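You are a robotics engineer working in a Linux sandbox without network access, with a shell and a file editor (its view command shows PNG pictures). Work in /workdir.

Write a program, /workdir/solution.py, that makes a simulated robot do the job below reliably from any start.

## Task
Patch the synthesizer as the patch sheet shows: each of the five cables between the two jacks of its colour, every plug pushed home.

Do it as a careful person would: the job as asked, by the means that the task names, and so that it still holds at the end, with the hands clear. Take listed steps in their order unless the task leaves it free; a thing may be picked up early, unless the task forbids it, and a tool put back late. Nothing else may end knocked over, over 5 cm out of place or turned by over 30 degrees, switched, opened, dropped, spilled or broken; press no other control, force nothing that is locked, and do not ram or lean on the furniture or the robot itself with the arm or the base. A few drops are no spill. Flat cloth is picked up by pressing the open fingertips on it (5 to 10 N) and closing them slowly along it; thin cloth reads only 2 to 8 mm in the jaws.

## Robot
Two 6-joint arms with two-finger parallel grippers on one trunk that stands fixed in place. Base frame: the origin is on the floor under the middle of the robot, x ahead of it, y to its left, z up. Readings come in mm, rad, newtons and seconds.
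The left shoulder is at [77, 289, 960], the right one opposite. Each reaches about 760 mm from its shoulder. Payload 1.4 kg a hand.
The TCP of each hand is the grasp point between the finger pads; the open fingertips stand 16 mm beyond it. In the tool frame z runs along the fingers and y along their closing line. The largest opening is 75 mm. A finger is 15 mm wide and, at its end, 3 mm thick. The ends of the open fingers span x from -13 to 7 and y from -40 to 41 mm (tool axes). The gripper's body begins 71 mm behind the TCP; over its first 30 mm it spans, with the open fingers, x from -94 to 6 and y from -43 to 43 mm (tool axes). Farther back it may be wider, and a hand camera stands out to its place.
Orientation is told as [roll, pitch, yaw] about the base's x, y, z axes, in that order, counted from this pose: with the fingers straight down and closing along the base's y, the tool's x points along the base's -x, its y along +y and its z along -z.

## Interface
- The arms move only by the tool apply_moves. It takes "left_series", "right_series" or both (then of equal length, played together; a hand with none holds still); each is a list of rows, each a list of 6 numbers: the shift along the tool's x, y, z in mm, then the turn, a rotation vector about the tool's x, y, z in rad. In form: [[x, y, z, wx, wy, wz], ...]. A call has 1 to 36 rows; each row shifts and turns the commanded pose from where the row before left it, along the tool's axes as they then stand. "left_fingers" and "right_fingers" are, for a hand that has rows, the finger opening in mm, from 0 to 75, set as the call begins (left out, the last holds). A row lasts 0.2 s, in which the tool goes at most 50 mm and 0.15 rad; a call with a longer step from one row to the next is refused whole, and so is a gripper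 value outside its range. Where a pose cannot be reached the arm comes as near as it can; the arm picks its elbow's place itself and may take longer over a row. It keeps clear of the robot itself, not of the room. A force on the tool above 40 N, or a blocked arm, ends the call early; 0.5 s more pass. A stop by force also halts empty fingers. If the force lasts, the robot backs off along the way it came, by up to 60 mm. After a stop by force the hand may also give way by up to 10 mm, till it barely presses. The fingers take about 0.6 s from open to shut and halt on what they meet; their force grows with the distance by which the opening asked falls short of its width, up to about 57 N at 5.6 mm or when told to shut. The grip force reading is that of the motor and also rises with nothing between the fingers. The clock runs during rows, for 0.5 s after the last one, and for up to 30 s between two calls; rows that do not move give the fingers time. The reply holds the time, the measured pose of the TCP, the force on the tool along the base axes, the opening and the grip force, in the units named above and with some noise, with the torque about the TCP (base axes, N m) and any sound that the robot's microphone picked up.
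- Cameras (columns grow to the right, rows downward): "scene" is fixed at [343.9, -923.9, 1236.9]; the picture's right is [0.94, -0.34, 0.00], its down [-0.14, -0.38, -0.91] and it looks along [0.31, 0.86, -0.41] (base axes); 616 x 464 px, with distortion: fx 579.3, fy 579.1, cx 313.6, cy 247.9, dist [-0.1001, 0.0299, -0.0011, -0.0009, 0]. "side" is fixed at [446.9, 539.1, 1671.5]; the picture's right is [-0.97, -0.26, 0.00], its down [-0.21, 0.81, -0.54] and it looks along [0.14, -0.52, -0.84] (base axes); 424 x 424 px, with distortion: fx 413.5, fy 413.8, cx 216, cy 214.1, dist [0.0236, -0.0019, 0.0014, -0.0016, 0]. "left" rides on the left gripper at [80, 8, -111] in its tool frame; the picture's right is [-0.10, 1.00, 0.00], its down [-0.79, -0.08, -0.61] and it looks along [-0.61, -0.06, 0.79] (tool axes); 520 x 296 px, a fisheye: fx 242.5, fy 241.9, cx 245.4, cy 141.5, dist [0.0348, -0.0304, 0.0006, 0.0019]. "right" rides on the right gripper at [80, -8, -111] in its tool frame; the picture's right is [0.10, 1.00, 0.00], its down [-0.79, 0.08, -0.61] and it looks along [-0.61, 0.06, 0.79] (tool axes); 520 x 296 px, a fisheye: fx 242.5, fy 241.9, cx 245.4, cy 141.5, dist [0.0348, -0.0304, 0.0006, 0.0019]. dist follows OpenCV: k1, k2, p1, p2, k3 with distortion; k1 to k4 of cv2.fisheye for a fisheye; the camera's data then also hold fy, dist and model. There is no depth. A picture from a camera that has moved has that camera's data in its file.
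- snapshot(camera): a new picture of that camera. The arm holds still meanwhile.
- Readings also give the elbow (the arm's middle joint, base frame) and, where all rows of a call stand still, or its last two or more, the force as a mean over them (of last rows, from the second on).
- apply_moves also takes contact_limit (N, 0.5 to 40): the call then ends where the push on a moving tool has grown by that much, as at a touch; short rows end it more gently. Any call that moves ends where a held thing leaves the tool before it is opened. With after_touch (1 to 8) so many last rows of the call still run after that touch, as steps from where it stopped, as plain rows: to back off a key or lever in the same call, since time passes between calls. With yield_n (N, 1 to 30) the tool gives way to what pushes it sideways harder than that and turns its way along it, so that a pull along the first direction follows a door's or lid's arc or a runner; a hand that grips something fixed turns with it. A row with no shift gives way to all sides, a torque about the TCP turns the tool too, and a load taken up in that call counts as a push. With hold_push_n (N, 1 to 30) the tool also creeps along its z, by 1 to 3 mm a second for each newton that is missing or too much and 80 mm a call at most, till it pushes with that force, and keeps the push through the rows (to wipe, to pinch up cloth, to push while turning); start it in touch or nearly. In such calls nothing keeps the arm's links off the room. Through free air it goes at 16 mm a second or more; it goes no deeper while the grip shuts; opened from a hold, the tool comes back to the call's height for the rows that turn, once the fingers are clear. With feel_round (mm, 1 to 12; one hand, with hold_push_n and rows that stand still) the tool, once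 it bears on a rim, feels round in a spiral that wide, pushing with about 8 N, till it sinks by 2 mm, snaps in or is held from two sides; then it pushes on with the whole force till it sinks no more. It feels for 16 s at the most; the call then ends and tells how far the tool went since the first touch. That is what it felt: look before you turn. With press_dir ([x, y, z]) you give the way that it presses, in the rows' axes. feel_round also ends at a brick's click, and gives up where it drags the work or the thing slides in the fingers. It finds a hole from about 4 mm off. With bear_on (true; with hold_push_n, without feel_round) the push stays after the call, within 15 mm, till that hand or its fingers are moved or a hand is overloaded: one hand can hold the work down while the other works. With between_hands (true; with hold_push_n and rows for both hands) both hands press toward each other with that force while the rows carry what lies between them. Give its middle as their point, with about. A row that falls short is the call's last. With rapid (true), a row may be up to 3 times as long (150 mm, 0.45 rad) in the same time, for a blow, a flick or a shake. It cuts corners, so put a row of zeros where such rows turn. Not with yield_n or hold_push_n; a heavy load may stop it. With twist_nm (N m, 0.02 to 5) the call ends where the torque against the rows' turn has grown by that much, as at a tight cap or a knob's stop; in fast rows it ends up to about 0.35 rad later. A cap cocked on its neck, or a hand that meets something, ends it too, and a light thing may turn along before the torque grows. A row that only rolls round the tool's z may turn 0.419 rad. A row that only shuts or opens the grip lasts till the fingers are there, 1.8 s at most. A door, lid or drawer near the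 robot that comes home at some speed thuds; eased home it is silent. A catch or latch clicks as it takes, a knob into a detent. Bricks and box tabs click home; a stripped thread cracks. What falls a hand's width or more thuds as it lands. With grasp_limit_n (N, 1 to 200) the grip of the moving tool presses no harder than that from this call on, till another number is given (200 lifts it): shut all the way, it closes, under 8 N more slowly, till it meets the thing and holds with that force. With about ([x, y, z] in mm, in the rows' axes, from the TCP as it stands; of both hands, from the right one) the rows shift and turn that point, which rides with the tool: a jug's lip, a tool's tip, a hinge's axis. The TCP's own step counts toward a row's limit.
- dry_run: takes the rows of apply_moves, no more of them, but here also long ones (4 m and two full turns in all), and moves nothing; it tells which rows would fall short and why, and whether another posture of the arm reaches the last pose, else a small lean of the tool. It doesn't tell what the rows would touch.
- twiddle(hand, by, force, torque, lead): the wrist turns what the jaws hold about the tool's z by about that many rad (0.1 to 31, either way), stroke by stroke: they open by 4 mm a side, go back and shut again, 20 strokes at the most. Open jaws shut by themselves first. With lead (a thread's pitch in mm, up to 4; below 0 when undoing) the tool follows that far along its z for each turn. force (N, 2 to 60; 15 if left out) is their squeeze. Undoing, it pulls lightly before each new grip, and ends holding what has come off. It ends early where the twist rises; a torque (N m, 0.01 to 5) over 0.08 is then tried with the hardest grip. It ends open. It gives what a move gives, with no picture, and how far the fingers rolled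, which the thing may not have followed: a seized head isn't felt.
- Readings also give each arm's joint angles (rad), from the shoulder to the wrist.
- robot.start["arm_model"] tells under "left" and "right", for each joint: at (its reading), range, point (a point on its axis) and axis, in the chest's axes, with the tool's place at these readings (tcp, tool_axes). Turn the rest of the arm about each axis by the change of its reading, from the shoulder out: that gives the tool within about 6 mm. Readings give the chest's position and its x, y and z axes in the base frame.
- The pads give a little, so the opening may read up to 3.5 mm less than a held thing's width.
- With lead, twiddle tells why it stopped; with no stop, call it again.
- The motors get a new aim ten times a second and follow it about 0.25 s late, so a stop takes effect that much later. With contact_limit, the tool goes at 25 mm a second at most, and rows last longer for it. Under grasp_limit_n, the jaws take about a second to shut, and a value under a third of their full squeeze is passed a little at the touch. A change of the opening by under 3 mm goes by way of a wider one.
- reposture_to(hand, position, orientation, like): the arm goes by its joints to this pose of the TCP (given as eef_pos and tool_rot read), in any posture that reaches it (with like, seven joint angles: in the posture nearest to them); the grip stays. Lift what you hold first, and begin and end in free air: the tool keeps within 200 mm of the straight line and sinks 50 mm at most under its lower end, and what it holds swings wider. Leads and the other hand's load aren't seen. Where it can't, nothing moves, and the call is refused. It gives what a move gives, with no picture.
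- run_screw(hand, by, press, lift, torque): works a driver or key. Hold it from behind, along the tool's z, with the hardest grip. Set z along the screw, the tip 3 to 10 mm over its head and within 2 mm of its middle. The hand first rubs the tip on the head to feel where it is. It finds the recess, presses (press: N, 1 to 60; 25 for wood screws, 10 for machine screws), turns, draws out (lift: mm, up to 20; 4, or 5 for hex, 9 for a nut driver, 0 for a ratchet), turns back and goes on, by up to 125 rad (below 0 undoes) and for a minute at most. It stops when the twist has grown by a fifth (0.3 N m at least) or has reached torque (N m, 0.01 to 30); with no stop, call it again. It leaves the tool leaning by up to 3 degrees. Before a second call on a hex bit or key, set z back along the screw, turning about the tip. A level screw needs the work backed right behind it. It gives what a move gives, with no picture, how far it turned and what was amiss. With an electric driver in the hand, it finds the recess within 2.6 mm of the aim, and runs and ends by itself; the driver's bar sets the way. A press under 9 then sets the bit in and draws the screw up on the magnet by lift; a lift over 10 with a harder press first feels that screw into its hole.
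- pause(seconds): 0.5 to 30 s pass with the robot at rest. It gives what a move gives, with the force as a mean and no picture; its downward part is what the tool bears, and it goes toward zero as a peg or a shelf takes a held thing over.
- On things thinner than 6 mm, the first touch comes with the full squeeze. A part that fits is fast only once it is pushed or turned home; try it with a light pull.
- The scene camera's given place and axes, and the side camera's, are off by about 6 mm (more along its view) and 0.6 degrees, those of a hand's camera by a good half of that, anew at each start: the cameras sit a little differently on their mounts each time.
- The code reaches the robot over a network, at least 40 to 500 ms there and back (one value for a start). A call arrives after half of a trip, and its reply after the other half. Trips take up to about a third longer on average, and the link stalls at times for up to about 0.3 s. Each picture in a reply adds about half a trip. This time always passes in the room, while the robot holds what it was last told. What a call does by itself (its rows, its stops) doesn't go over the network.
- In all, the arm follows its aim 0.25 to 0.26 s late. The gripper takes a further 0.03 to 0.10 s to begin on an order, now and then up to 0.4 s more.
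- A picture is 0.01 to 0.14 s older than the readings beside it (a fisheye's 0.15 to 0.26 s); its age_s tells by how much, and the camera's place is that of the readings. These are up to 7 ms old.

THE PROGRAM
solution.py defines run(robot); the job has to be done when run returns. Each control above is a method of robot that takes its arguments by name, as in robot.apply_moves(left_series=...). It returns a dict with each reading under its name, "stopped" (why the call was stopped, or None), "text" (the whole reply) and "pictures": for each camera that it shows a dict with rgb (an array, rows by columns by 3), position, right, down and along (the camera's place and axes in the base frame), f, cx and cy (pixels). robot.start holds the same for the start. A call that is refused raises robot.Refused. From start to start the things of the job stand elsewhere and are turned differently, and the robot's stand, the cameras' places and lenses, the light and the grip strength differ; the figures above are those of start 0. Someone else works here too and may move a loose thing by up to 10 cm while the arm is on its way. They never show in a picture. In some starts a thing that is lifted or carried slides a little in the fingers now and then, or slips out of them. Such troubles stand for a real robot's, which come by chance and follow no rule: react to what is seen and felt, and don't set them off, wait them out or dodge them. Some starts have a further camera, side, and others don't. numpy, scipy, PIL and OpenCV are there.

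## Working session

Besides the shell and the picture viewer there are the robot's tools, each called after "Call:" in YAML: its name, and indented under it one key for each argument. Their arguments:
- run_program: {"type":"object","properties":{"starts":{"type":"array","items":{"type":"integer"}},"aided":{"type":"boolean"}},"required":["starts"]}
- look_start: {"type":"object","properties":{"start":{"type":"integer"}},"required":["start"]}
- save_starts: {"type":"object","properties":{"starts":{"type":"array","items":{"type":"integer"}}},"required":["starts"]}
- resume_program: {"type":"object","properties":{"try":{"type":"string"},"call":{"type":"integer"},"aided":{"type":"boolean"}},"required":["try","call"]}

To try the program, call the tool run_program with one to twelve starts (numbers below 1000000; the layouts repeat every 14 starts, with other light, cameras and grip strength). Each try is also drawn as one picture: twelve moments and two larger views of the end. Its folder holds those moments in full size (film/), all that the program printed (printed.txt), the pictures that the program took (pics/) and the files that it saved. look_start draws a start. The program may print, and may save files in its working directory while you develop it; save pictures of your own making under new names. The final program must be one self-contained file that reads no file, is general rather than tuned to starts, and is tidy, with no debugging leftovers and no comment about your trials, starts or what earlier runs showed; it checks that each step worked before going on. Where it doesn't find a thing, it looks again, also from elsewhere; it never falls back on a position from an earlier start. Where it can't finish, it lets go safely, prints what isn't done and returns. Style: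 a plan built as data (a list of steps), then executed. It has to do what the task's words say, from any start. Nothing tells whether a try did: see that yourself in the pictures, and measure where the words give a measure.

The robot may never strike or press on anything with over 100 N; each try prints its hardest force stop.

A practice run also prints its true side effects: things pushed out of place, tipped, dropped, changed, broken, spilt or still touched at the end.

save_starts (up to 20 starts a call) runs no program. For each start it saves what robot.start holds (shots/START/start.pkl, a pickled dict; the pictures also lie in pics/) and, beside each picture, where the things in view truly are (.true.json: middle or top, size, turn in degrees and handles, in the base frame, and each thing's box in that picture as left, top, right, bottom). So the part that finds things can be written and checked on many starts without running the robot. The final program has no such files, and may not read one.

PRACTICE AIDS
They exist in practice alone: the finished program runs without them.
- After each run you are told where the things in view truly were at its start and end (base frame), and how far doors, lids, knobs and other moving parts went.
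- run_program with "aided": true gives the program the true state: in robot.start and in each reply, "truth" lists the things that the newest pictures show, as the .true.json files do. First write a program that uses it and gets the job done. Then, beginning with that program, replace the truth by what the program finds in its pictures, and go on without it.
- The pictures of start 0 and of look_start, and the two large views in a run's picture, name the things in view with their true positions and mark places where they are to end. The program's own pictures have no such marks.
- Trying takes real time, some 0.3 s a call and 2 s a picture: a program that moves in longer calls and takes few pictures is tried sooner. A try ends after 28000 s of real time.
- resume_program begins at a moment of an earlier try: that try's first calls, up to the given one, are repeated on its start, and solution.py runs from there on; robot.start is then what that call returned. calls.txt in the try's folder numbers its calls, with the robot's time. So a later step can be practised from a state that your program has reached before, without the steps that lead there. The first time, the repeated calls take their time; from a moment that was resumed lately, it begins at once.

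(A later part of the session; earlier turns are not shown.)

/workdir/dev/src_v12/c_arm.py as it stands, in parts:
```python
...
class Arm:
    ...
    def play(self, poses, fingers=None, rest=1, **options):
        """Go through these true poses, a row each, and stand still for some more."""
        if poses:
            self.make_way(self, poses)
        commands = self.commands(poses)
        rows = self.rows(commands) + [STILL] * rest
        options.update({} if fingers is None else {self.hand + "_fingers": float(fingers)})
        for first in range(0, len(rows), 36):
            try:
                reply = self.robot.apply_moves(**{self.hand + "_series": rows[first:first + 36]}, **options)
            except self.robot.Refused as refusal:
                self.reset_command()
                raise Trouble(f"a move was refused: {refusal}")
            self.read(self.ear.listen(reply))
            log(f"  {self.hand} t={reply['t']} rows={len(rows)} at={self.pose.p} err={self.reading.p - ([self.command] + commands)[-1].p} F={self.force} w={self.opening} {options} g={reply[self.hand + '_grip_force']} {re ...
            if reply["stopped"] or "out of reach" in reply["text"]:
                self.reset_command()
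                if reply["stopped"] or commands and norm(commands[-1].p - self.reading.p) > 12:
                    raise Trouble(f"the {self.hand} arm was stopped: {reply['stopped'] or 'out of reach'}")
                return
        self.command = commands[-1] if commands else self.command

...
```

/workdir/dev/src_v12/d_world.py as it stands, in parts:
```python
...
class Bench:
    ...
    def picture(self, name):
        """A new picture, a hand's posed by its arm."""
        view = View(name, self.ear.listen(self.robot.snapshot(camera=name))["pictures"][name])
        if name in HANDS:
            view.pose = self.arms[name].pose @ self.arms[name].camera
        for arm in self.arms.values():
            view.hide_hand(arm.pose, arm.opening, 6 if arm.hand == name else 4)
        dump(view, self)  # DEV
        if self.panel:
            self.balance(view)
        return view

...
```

```bash
cd /workdir && ls runs/030_start5015/pics | grep png | sed -n 18,62p | tr '\n' ' '; echo; sed -n 100,260p runs/030_start5015/calls.txt | grep -v dry_run | tr '\n' ';' | sed 's/apply_moves/M/g; s/snapshot/S/g'; echo; python - <<'E'
import glob
from PIL import Image, ImageDraw
fs=sorted(glob.glob('runs/030_start5015/pics/*.png'))[20:50]
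W,H=400,240
im=Image.new('RGB',(W*5,H*6))
for i,f in enumerate(fs):
    p=Image.open(f).convert('RGB'); p.thumbnail((W,H)); d=ImageDraw.Draw(p); d.text((2,2),f.split('/')[-1],fill=(255,255,0)); im.paste(p,(i%5*W,i//5*H))
im.save('dev/m.png')
E
```

```text
056_left.png 063_right.png 069_left.png 076_right.png 080_right.png 084_right.png 088_right.png 094_left.png 098_left.png 1000_right.png 1003_right.png 1008_left.png 1013_right.png 1017_right.png 1020_right.png 1023_right.png 1026_right.png 1029_right.png 1034_left.png 1037_left.png 1040_left.png 1043_left.png 1046_left.png 1049_left.png 1054_right.png 1057_right.png 1063_left.png 1066_left.png 1071_right.png 1076_left.png 1079_left.png 1082_left.png 1087_right.png 1090_right.png 1093_right.png 1096_right.png 1099_right.png 1102_right.png 1105_right.png 1108_right.png 1114_left.png 1117_left.png 1120_left.png 1123_left.png 1128_right.png 
101 203.2 s M;103 207.2 s M;104 207.5 s S;106 210.9 s M;107 211.2 s S;109 216.6 s M;110 218.6 s M;111 221.0 s M;112 223.2 s M;113 225.4 s M;115 230.5 s M;116 230.8 s S;118 234.2 s M;119 234.5 s S;120 238.0 s M;121 244.4 s M;122 246.4 s M;123 248.3 s M;124 250.1 s M;126 259.2 s M;127 260.9 s M;128 261.2 s S;130 265.3 s M;131 265.6 s S;133 272.6 s M;135 278.2 s M;136 278.5 s S;138 286.3 s M;139 286.5 s S;141 292.9 s M;142 293.2 s S;144 300.8 s M;145 301.2 s S;147 306.6 s M;148 306.9 s S;150 313.1 s M;152 317.3 s M;153 317.6 s S;155 321.0 s M;156 321.3 s S;158 327.4 s M;159 327.8 s S;161 334.0 s M;162 334.3 s S;164 339.2 s M;165 339.5 s S;167 347.1 s M;169 351.6 s M;170 351.8 s S;172 355.7 s M;173 356.0 s S;175 363.8 s M;177 367.5 s M;178 367.8 s S;180 370.9 s M;181 371.2 s S;183 377.3 s M;185 380.2 s M;186 380.6 s S;188 384.6 s M;189 385.0 s S;191 388.8 s M;192 389.1 s S;194 393.0 s M;195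 393.3 s S;197 397.5 s M;198 397.8 s S;200 401.6 s M;201 401.9 s S;203 405.8 s M;205 414.9 s M;206 415.3 s S;208 419.3 s M;209 419.6 s S;211 426.4 s M;213 430.2 s M;214 430.5 s S;216 437.1 s M;217 437.4 s S;219 443.1 s M;220 443.4 s S;222 449.9 s M;223 450.2 s S;225 457.4 s M;227 461.7 s M;228 462.0 s S;230 465.6 s M;231 465.9 s S;233 469.6 s M;234 469.9 s S;236 476.5 s M;237 476.8 s S;239 481.4 s M;241 485.9 s M;242 486.2 s S;244 490.7 s M;245 490.9 s S;247 495.3 s M;248 495.5 s S;250 502.2 s M;251 502.5 s S;252 504.7 s M;253 506.7 s M;254 510.3 s M;255 512.3 s M;257 517.8 s M;258 520.0 s M;260 525.9 s M;
```

View /workdir/dev/m.png

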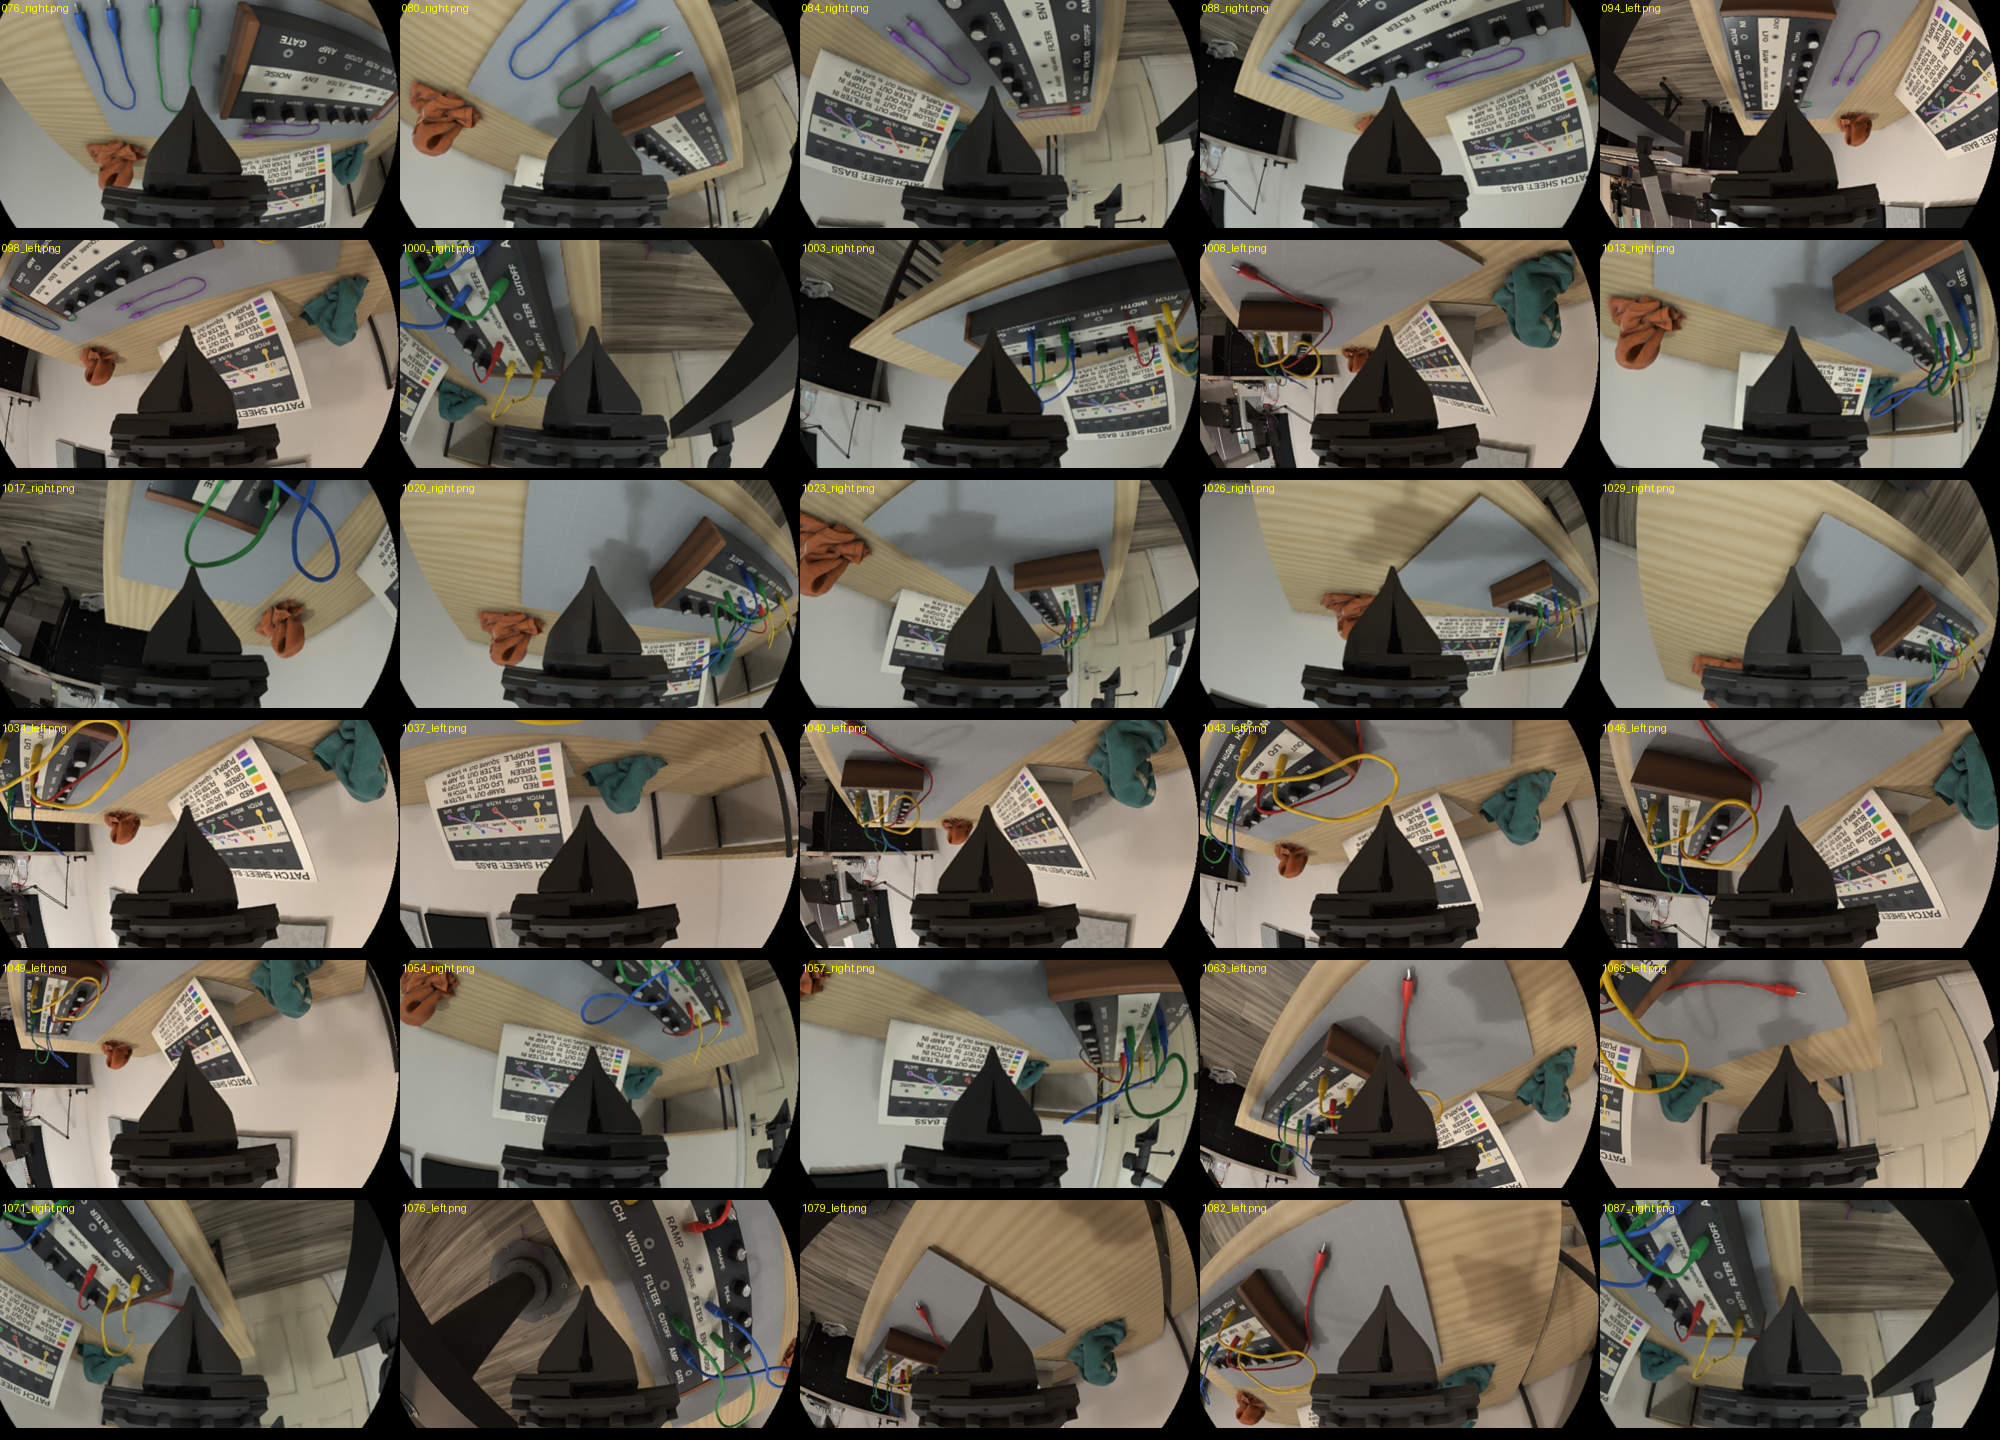

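```bash
cd /workdir && sed -n 100,160p src/g_work.py; sed -n 225,472p src/g_work.py
```

```text
            if not self.lying[colour]:
                with contextlib.suppress(Trouble):
                    self.locate(colour)
        return views

    def locate(self, colour):
        """Look for a colour's loose plugs: where they were last seen, then all round. Gives the pictures."""
        spots, views = list(self.table @ ZONES), []
        if self.lying[colour]:
            last = np.mean([plug.middle for plug in self.lying[colour]], 0)
            spots = [last] + sorted(spots, key=lambda spot: norm(spot - last))
        for spot in spots:
            for _ in range(2):
                self.look_at(spot, views)
            plugs = self.loose_plugs(views[-6:], colour)
            if plugs and (plugs[-1].evidence < 1.25 or len(plugs) == 1 and self.anchor(colour) is None):
                self.look_at(plugs[-1].middle, views)
                plugs = self.loose_plugs(views[-6:], colour)
            plugs = [plug for plug in plugs if plug.evidence > 1.1]
            check_lying(self, colour, plugs)  # DEV
            if plugs:
                self.lying[colour] = plugs
                return views[-6:]
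        raise Trouble(f"no loose {colour} plug is in sight")

    def trace(self, colour, views):
        """Points along a loose cable, its direction at each, and about how far each is from its middle."""
        ends = [plug.middle for plug in self.lying[colour]]
        for least in (1, 2):
            points, tangents = self.cable_on_mat(views, colour, least)
            from_ends = cdist(points, ends).min(1)
            if least == 1 and len(points):
                for _ in range(2):
                    self.look_at(points[from_ends.argmax()], views)
        log("trace", len(points), len(points) and (from_ends.max(), self.panel.inv() @ points[from_ends.argmax()]))  # DEV
        return points, tangents, max(from_ends.max(initial=0), 150) - from_ends

    def anchor(self, colour):
        """Where a plug of this colour is seated, or None."""
        return next((self.panel @ jack_place(jack) for jack in self.seated if self.seated[jack] == colour), None)

    def litter(self, colours):
        """Points on the loose plugs and cables of these colours."""
        points = [plug.at(s) for colour in colours for plug in self.lying[colour] for s in range(0, 200, 30)]
        return np.reshape(points + [point for colour in colours for point in self.strewn.get(colour, ())], (-1, 3))

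    def stages_for(self, colour, jack, plug):
        """The places to lay this plug on its way to the jack."""
        own = [other.at(s) for other in self.lying[colour] for s in (0, 30) if norm(other.middle - plug.middle) > 45]
        others = np.vstack([self.litter(set(COLOURS) - {colour}), *own, *self.staged[colour]])
        return self.stages(plug, self.panel @ jack_place(jack), others, self.anchor(colour))

    def lanes_for(self, colour, panel_too=False):
        """The places to lay out the cable of this colour."""
        goal = self.panel @ np.mean([jack_place(jack) for jack in self.patch[colour]], 0)
        later = self.order[self.order.index(colour) + 1:]
        return self.lanes(goal, self.litter(set(COLOURS) - {colour}), self.litter(later), panel_too)

    # -- taking and laying down

    def refit(self, grasp, colour):
        self.failed[colour] = []

    def check_grip(self):
        if not 7 < self.holder.opening < 14:
            raise Trouble("the plug has slipped")

    def let_go(self, arm, opening, backoff):
        opening = min(max(opening, arm.opening + 6), 75)
        try:
            arm.grip(opening)
        except Trouble:
            arm.grip(opening)
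        self.holder = self.held = None
        arm.line(backoff, step=12)

    def carry(self, colour, place, target):
        """Take the held plug to a pose over a place; over the standing cables if its own has to span the panel."""
        arm, anchor = self.holder, self.anchor(colour)
        self.park(self.other(arm))
        spans = anchor is not None and self.ground(place) > self.mat and norm(anchor - place) > 2 * PITCH
        if spans and norm(target.p - arm.pose.p) > 2 * PITCH:
            for pose in (arm.pose, target):
                way = (pose.p - anchor) * [1, 1, 0]
                high = Pose(anchor + way * min(1, 190 / norm(way)) + 215 * UP, pose.R)
                self.travel(arm, self.raised(arm, high, 0, 12), load=self.held.p)
                film(self)  # DEV
        self.travel(arm, target, load=self.held.p)
        self.check_grip()

    def lay(self, lay, colour):
        """Lay the held plug down."""
        self.carry(colour, lay.point, lay.hover())
        self.set_down(lay, 1)
        self.let_go(lay.arm, NARROW, lay.hover())
        self.lying[colour] = [lay.plug]
        film(self)  # DEV

    def take_pin(self, helper, pinch, back):
        """Close the other hand on the pin of the held plug, drawing back along it while the jaws meet the body."""
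        for step in (-3.5, 0, 3.5, 7):
            helper.approach(pinch.shifted(-step * back), -pinch.R[:, 2], 1.5)
            helper.grip(0)
            log("PIN", step, helper.opening)  # DEV
            if helper.opening < 6:
                break
            helper.grip(AJAR)
        if not .7 < helper.opening < 6:
            raise Trouble("the other hand does not get hold of the pin")

    def take_back(self, arm, plug, relay):
        """Close the hand on a plug that the other has by its pin; wider and deeper if the plug has swung aside."""
        for deeper in (0, 5, 10):
            tool = relay.held.inv() @ Pose([0, 0, deeper])
            if deeper:
                arm.grip(NARROW)
                arm.line(plug @ tool @ Pose([0, 0, -25]), step=10)
                widths = (wide for wide in (52, 40, 30) if not hands_clash(arm.hand, tool, wide, relay.helper, 3))
                arm.grip(next(widths, NARROW))
            arm.approach(plug @ tool, -plug.R[:, 0], 1.5)
            film(self, self.holder)  # DEV
            arm.grip(0)
            if 7 < arm.opening < 14:
                self.holder, self.trail = arm, [arm.aim]
                self.held, self.spread = relay.held.shifted([0, 0, -deeper / 2]), HOLD_SPREAD * (1 + deeper / 10)
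                return

    def change_hold(self, relay, colour):
        """Take a new hold of the plug in the air, while the other hand has its pin."""
        arm, helper, hold = self.holder, self.other(self.holder), relay.helper
        self.carry(colour, relay.plug.p, relay.plug @ self.held.inv())
        plug = arm.pose @ self.held
        self.travel(helper, plug @ hold @ STAND_OFF, fingers=AJAR)
        try:
            self.take_pin(helper, plug @ hold, plug.R[:, 2])
            film(self, helper); check_hand(self, arm, colour, self.held)  # DEV
            tools, self.holder = swing(self.held, relay.held), helper
            arm.grip(NARROW)
            plug = Pose(helper.pose @ hold.inv().p, helper.pose.R @ hold.R.T)
            arm.follow([plug @ tool for tool in tools[1:-1]], 10)
            self.take_back(arm, plug, relay)
        finally:
            idle = self.other(self.holder)
            idle.grip(NARROW)
            idle.line(idle.pose @ STAND_OFF, step=12)
        check_hand(self, arm, colour, self.held)  # DEV
        self.check_grip()

    def bring_along(self, haul, colour):
        """Lift the held plug till its cable hangs, and lay the cable out, its other plug first."""
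        arm = self.holder
        self.travel(arm, self.raised(arm, arm.pose, self.mat + HANGING - arm.pose.p[2], 12))
        film(self)  # DEV
        self.travel(arm, haul.path[0])
        self.check_grip()
        self.lying[colour] = [haul.other]
        arm.line(haul.path[1], step=15, rest=8)
        film(self)  # DEV
        arm.follow(haul.path[2:], 15)
        self.trail = [arm.aim]
        film(self)  # DEV
        self.lay(haul.lay, colour)
        self.lying[colour].append(haul.other)

    def holds_cable(self, arm, colour):
        """Whether the jaws feel a cable, or the hand's camera sees it right at the fingertips."""
        if arm.opening > .6:
            return True
        view = self.picture(arm.hand)
        spots = arm.pose @ lattice(range(-4, 9, 2), range(-6, 7, 2), range(14, 24, 2))
        log("holds", view.sample(view.colour(colour), view.project(spots)).mean())  # DEV
        return view.sample(view.colour(colour), view.project(spots)).mean() > .1

    def lay_by_the_middle(self, pinch, lane, colour):
        """Lift a loose cable by its middle and lay it out where its plugs are easy to take."""
        arm, (plugs, path) = pinch.arm, lane
        self.park(self.other(arm))
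        self.travel(arm, pinch.hover(), fingers=pinch.opening)
        self.set_down(pinch, 6)
        film(self, arm)  # DEV
        arm.grip(0)
        self.holder, self.trail = arm, [pinch.hover()]
        self.strewn.pop(colour, None)
        arm.line(pinch.hover(), step=10, rest=2)
        for pose in (pinch.tool, path[0]):
            self.travel(arm, self.raised(arm, pose, HANGING_LEG + 100 + self.mat - pose.p[2], 0))
            film(self)  # DEV
            if not self.holds_cable(arm, colour):
                self.holder = None
                raise Trouble("the cable does not hang from the fingertips")
        self.lying[colour] = plugs
        arm.line(path[0], step=15, rest=12)
        film(self)  # DEV
        arm.follow(path[1:], 15, rest=2)
        film(self)  # DEV
        self.let_go(arm, WIDE, Touch(self, arm, path[-1], WIDE).hover())
        arm.line(self.raised(arm, arm.aim, 60, WIDE), step=15)
        film(self)  # DEV

    def drag(self, path):
        """Slide the shut fingertips over the mat, and a cable with them."""
        arm = path[0].arm
        self.park(self.other(arm))
        self.travel(arm, path[0].hover(), fingers=0)
        trim = self.set_down(path[0], 2)
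        film(self, arm)  # DEV
        arm.play([arm.pressing(touch.tool.shifted(trim - 2 * UP), [0, 0, 16], 2) for touch in path[1:]], rest=2)
        film(self, arm)  # DEV
        arm.line(path[-1].hover(), step=8)

    def move_by_cable(self, colour, seating, views, panel_too):
        """Lay a loose cable out by its middle, or else draw it nearer. Tells whether either could be done."""
        points, tangents, off_middle = self.trace(colour, views)
        others = self.litter(set(COLOURS) - {colour})
        pinch, drag = self.choose_pinch(points, tangents, off_middle, others), None
        lane = pinch and self.choose_lane(pinch, seating, self.lanes_for(colour, panel_too))
        if not pinch or pinch.cost > 2.4 - self.setbacks[colour] / 5 and not self.dragged:
            drag = self.choose_drag(points, off_middle, others)
        self.dragged = bool(drag)
        if drag:
            self.drag(drag)
        elif lane:
            self.lay_by_the_middle(pinch, lane, colour)
            self.moves[colour] += 1
            self.failed[colour] = []
        return bool(drag or lane)

    def lay_out(self, colour, seating, views, panel_too=False):
        """Take a step toward laying a loose cable out where its plugs are easy to take. Tells whether there was one."""
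        ways = []
        for plug, hand in itertools.product(self.lying[colour], HANDS):
            grasp = self.choose_grasp(plug, {}, self.clutter(views, plug), self.failed[colour], [hand])
            haul = grasp and self.choose_haul(grasp.arm, grasp.held, seating, self.lanes_for(colour, panel_too))
            ways += [(grasp, haul)] if haul else []
        grasp, haul = min(ways, key=lambda way: way[0].cost + way[1].cost / 2, default=(None, None))
        sure = haul and grasp.bite > SURE_BITE and self.setbacks[colour] % 3 < 2 and len(self.failed[colour]) < 3
        if not sure and self.move_by_cable(colour, seating, views, panel_too):
            return True
        if haul:
            self.take(grasp, colour)
            self.bring_along(haul, colour)
            self.moves[colour] += 1
        return bool(haul)

    def bring_out(self, colour, jack):
        """One try at getting a cable out from behind the synthesizer.

        The bare panel may serve to pass it from hand to hand. Tells whether it lies beside the synthesizer, or has to
        wait for room there.
        """
        seating = self.seating_costs(jack)
        if any(self.choose_haul(arm, in_hand(rad(100)), seating, self.lanes_for(colour)) for arm in self.arms.values()):
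            views = self.locate(colour)
            if any(map(self.hemmed_in, self.lying[colour])):
                panel_too = all(self.ground(plug.middle) <= self.mat for plug in self.lying[colour])
                if not self.lay_out(colour, seating, views, panel_too):
                    raise Trouble(f"no hand gets at the {colour} cable")
                return False
        self.behind.remove(colour)
        return True

    def way_from(self, grasp, colour, jack, seating):
        """The best way from this grasp to the jack: straight, by a new hold in the air, or by laying the plug down."""
        cost, place = grasp.cost + 5 * (grasp.bite < SURE_BITE), self.panel @ jack_place(jack)
        if grasp.direct:
            return Way(cost, grasp)
        more, relay = self.choose_relay(grasp.arm, grasp.held, seating, grasp.point, place, self.anchor(colour))
        if relay and self.setbacks[colour] % 4 < 3:
            return Way(cost + more - 2, grasp, relay=relay)
        more, lay = self.choose_lay(grasp.arm, grasp.lean, seating, self.stages_for(colour, jack, grasp.plug))
        return Way(cost + more + 3, grasp, lay=lay)

    def fetch(self, colour, jack):
        """Take a plug so that it can go into the jack, or else make that easier. Tells whether a plug is held."""
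        seating, place, loose = self.seating_costs(jack), self.panel @ jack_place(jack), self.anchor(colour) is None
        try:
            views = self.locate(colour)
        except Trouble:
            if loose:
                raise
            self.unplug(colour, seating)
            return False
        for plug, own in itertools.product(self.lying[colour], self.patch[colour]):
            if plug.back[2] > .8 and norm(self.panel.inv() @ plug.tip - jack_place(own) - ENTERED * UP) < 10:
                self.seated[own] = colour
                return False
        failed = self.failed[colour]
        grasps = [self.choose_grasp(plug, seating, self.clutter(views, plug), failed) for plug in self.lying[colour]]
        way = min((self.way_from(grasp, colour, jack, seating) for grasp in grasps if grasp), default=Way(np.inf),
                  key=lambda way: way.cost + norm(way.grasp.point - place) / 15)
        hopeless = way.cost == np.inf or len(failed) > 3 or way.cost > 28 and len(failed) > 0
        awkward = (hopeless or way.cost > 28 or way.grasp.bite < SURE_BITE
                   or any(map(self.lies_behind, self.lying[colour])))
        if loose and awkward and (self.moves[colour] < 3 or hopeless) and self.lay_out(colour, seating, views):
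            return False
        if not loose and (hopeless and self.setbacks[colour] > 1 or way.lay and len(self.staged[colour]) > 3):
            self.unplug(colour, seating)
            return False
        if way.cost == np.inf:
            raise Blocked(f"no hand gets at a {colour} plug")
        self.take(way.grasp, colour)
        if way.relay:
            self.change_hold(way.relay, colour)
        elif way.lay:
            self.staged[colour].append(way.lay.plug.middle)
            self.lay(way.lay, colour)
        return not way.lay

    # -- seating
```

```bash
cd /workdir; sed -n 260,300p runs/030_start5015/calls.txt | grep -v dry_run | tr '\n' ';' | sed 's/apply_moves/M/g; s/snapshot/S/g'; python - <<'E'
import glob,os
from PIL import Image, ImageDraw
fs=sorted(glob.glob('runs/030_start5015/pics/*.png'),key=lambda f:int(os.path.basename(f).split('_')[0]))
fs=[f for f in fs if 100<int(os.path.basename(f).split('_')[0])<176][:20]
W,H=500,290
im=Image.new('RGB',(W*4,H*5))
for i,f in enumerate(fs):
    p=Image.open(f).convert('RGB'); p.thumbnail((W,H)); d=ImageDraw.Draw(p); d.text((2,2),f.split('/')[-1],fill=(255,255,0)); im.paste(p,(i%4*W,i//4*H))
im.save('dev/m.png')
E
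ls runs/030_start5015/film; sed -n 400,560p src/f_plan.py
```

```text
260 525.9 s M;261 526.1 s S;263 532.0 s M;264 532.3 s S;266 535.9 s M;268 538.5 s M;269 538.8 s S;271 542.7 s M;273 547.1 s M;274 548.7 s M;275 550.4 s M;276 552.0 s M;277 553.6 s M;278 555.2 s M;279 557.2 s M;280 559.1 s M;281 560.8 s M;282 562.4 s M;284 567.2 s M;285 569.0 s M;286 569.3 s S;288 573.5 s M;289 573.8 s S;291 578.2 s M;292 578.5 s S;293 580.8 s M;294 582.7 s M;295 586.6 s M;296 588.6 s M;298 595.4 s M;299 597.4 s M;00_0s.png
01_74s.png
02_170s.png
03_343s.png
04_663s.png
05_907s.png
06_1384s.png
07_1895s.png
08_2459s.png
09_2874s.png
10_3358s.png
11_3733s.png
        return cost, lay

    # -- laying a whole cable out

    def lanes(self, goal, others, staying, panel_is_free):
        """Places to lay a cable out in a U, each as a plug midway between its two.

        They keep clear of the others, and the way from there to the goal should miss what is staying.
        """
        middles, backs = layings()
        aside, goal = LANE / 2 * backs @ [[0, 1], [-1, 0]], self.from_above(goal)
        (costs, on_panel), (more, also) = (self.footing(middles + side * aside, backs) for side in (-1, 1))
        course = np.array([middles + ahead * backs + side * aside
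                           for ahead in (-24, 20, 60, 100, 140, 170) for side in (-1, 1)])
        from_case, room = box_distance(course, CASE[:, :2]), nearness(course, self.from_above(others))
        fits_on_panel = panel_is_free & (from_case.max(0) < 0) & (course[..., 0].max(0) < KNOBS[0, 0])
        fits_beside = ((from_case.min(0) > 15) & (box_distance(self.on_table(course), FREE).max(0) < 0)
                       & (abs(middles[:, 1]) > CASE[1, 1] + LANE))
        clear = np.where(on_panel & also, fits_on_panel, fits_beside)
        costs += more + norm(middles - goal) / 100 + 8 * on_panel + np.maximum(70 - room, 0) / 15
        ways = np.linspace(middles, np.tile(goal, (len(middles), 1)), 20)
        costs += 10 * (nearness(ways, self.from_above(staying)) < 25)
        return self.laid(np.where(clear & (room > 35), costs, np.inf), middles, backs)

    def lane_plugs(self, lane, seating):
        """The two plugs of a lane and what it will cost to take them; or None."""
        plugs, total = [], 0
        for side in (-1, 1):
            point = lane.middle + side * LANE / 2 * np.cross(UP, lane.back)
            plug = Plug([*point[:2], self.ground(point) + PLUG_RADIUS], lane.back)
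            take = self.direct_take(plug, seating, (0, -.2, .2))
            if not take and not self.within_grasp(plug, HANDS):
                return None
            plugs.append(plug)
            total += min(take[0] / 2, 1.5) if take else 2
        return total, plugs

    def hemmed_in(self, plug):
        """Whether a plug lies on the synthesizer, or before or behind it."""
        return abs(self.from_above(plug.middle)[1]) < CASE[1, 1] + 20

    def lies_behind(self, plug):
        return self.hemmed_in(plug) and self.from_above(plug.middle)[0] > CASE[1, 0]

    def hang_over(self, arm, held, like, points):
        """Poses, turned little from this one, in which the held cable's other pin hangs at these points."""
        outward = heading(azimuth(points[0] - SHOULDER[arm.hand]))
        for pitch, yaw in sorted(itertools.product((0, .2, .4, .6, .8, 1, -.3), (0, -.3, .3, -.6, .6)), key=norm):
            axes = rot(pitch * np.cross(outward, UP)) @ rot(yaw * UP) @ like.R
            back = axes @ held.R[:, 2]
            half = np.arccos(-back[2]) / 2
            fall = CABLE_BEND * (np.sin(half) * unit(back * [1, 1, 0]) - np.cos(half) * UP) - CABLE_DROP * UP
            poses = [Pose(point - fall - axes @ (held @ [0, 0, PLUG_LENGTH]), axes) for point in points]
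            if all(self.can_take(arm, pose, 12, 6, .06) for pose in poses):
                return poses
        return None

    def choose_haul(self, arm, held, seating, lanes):
        """How to lay out a cable that hangs from its held plug; or None."""
        def judge(lane):
            cost, plugs = self.lane_plugs(lane, seating) or (0, [])
            for plug, other in itertools.permutations(plugs, 2):
                lay = self.lay_as(arm, lean_of(held), plug, LAY_POSTURES)
                points = [other.tip + ahead * lane.back + rise * UP
                          for ahead, rise in ((0, 90), (0, 25), (0, -10), (35, -45), (85, -95), (135, -145))]
                path = lay and self.hang_over(arm, held, lay[1].tool, points)
                if path:
                    return cost + lay[0], Haul(path, lay[1], other)
            return None

        cost, haul = cheapest(lanes, judge, 1500)
        if haul: log("haul", told(self, haul.lay), "other", self.from_above(haul.other.middle), f"cost {cost:.1f}")  # DEV
        return haul and haul._replace(cost=cost)

    # -- taking a cable

    def pinch_at(self, arm, point, tangent):
        """The best way to close the fingertips on a cable on the mat, or None."""
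        point, best = np.r_[point[:2], self.mat], None
        for turn in rad(np.arange(-60, 61, 7.5)):
            yaw = azimuth(point - SHOULDER[arm.hand]) + turn
            skew = np.arcsin(abs(np.cross(heading(yaw), tangent)[2]))
            for tilt in rad(np.arange(12, 57, 4)) if skew < rad(42) else ():
                touch = Touch(self, arm, tips_at(point, tool_axes(yaw, tilt)), WIDE)
                room = self.room_for(touch, 6)
                if room >= 3:
                    touch.cost = 2 * skew + tilt + 12 / (min(room, 20) + 3)
                    best = touch if best is None or touch.cost < best.cost else best
                    break
        return best

    def choose_pinch(self, points, tangents, off_middle, others):
        """The best way to take a cable near its middle and clear of the others, or None."""
        pinches, apart = [], nearness(points[None, :, :2], others[:, :2])
        for i, arm in itertools.product(np.flatnonzero((off_middle < 22) & (apart > 24)), self.arms.values()):
            pinch = self.pinch_at(arm, points[i], tangents[i])
            if pinch:
                pinch.cost += off_middle[i] / 10 + max(35 - apart[i], 0) / 20
                pinches.append(pinch)
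        best = min(pinches, key=lambda pinch: pinch.cost, default=None)
        if best:  # DEV
            log(f"pinch {best.arm.hand} at {self.panel.inv() @ best.tool @ [6, 0, 16]} tilt {np.degrees(np.arccos(-best.tool.R[2, 2])):.0f} yaw {np.degrees(azimuth(best.tool.R[:, 2])):.0f} cost {best.cost:.1f} room {self.room_for(best):.0f}")  # DEV
        return best

    def hooks(self, arm, point):
        """A few ways to set the shut fingertips down at this point, the plainest first."""
        outward = azimuth(point - SHOULDER[arm.hand])
        ways = itertools.product(rad([0, -15, 15, -30, 30, -38, 38]), rad([*range(15, 51, 7), *range(54, 64, 3)]),
                                 rad(range(-80, 81, 20)))
        hooks = (tool_axes(outward + turn, tilt) @ rot([0, 0, roll])
                 for turn, tilt, roll in sorted(ways, key=lambda way: abs(way[0]) + way[1] + abs(way[2])))
        hooks = (axes for axes in hooks if self.room_for(Touch(self, arm, tips_at(point, axes), 0), 4) >= 0)
        return list(itertools.islice(hooks, 8))

    def choose_drag(self, points, off_middle, others):
        """Touches along which a fingertip, set down inside the bend of a cable, draws it nearer; or None."""
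        options, hooks = [], {}
        for i, arm, turn, length in itertools.product(np.flatnonzero(off_middle < 40), self.arms.values(),
                                                      rad(np.arange(-75, 76, 15)), (55, 70, 85, 100, 130)):
            shoulder, inward = SHOULDER[arm.hand], points[norm(points - points[i]) < 50].mean(0) - points[i]
            way = heading(azimuth(shoulder - points[i]) + turn)
            start, end = (np.r_[(points[i] + ahead * way)[:2], self.mat] for ahead in (-14, length))
            course = np.linspace(start, end, 8)
            room = box_distance(self.panel.inv() @ course, CASE).min()
            if (norm(points - start).min() > 11 and unit(inward) @ way < -.3 and room > 45
                    and box_distance((self.table.inv() @ end)[:2], MAT[:, :2]) < -30 and norm(start - shoulder) < 755
                    and nearness(course[:, None, :2], others[:, :2])[0] > 42):
                cost = off_middle[i] / 15 + norm(start - shoulder) / 30 + norm(end - shoulder) / 20 + 150 / room
                options.append((cost + length / 60, (i, arm, turn), start, end))
        for _, key, start, end in sorted(options, key=lambda option: option[0]):
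            arm = key[1]
            if key not in hooks and len(hooks) < 40:
                hooks[key] = self.hooks(arm, start)
            pitch = np.cross(UP, heading(azimuth(start - SHOULDER[arm.hand])))
            for axes, upright in itertools.product(hooks.get(key, ()), (.3, 0, .5)):
                path = [Touch(self, arm, tips_at(start + share * (end - start), rot(share * upright * pitch) @ axes), 0)
                        for share in np.linspace(0, 1, 16)]
                if all(self.room_for(touch) >= 0 for touch in path):
                    log(f"drag {arm.hand} from {self.panel.inv() @ start} to {self.panel.inv() @ end} tilt {np.degrees(np.arccos(-axes[2, 2])):.0f} roll {np.degrees(np.arcsin(axes[2, 1])):.0f} upright {upright} of {len(hooks)}")  # DEV
                    return path
        return None

    def choose_lane(self, pinch, seating, lanes):
        """The plugs of a cable that hangs from this pinch as they will lie, and poses that lay it out; or None."""
        arm, tilt = pinch.arm, np.arccos(-pinch.tool.R[2, 2])

        def judge(lane):
            cost, plugs = self.lane_plugs(lane, seating) or (0, [])
            first = lane.tip - PLUG_RADIUS * UP
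            turns = rad([90, -90, 75, -75, 60, -60, 45, -45]) if plugs else ()
            for turn, more in itertools.product(turns, (0, .2, .4)):
                outward = heading(azimuth(first - SHOULDER[arm.hand]))
                axes = rot(more * np.cross(outward, UP)) @ tool_axes(azimuth(lane.back) + turn, tilt)
                path = [tips_at(first + ahead * lane.back + (HANGING_LEG - ahead) * UP, axes)
                        for ahead in range(-20, 190, 25)]
                path.append(path[-1].shifted(20 * lane.back - 8 * UP))
                free = all(self.can_take(arm, pose, WIDE) and min(self.clearance(arm, pose, WIDE)) > 12
                           for pose in path[::-1])
                if free and Touch(self, arm, path[-1], WIDE).hover():
                    return cost + 3 * abs(np.cos(turn)) + 2 * more, (plugs, path)
            return None
```

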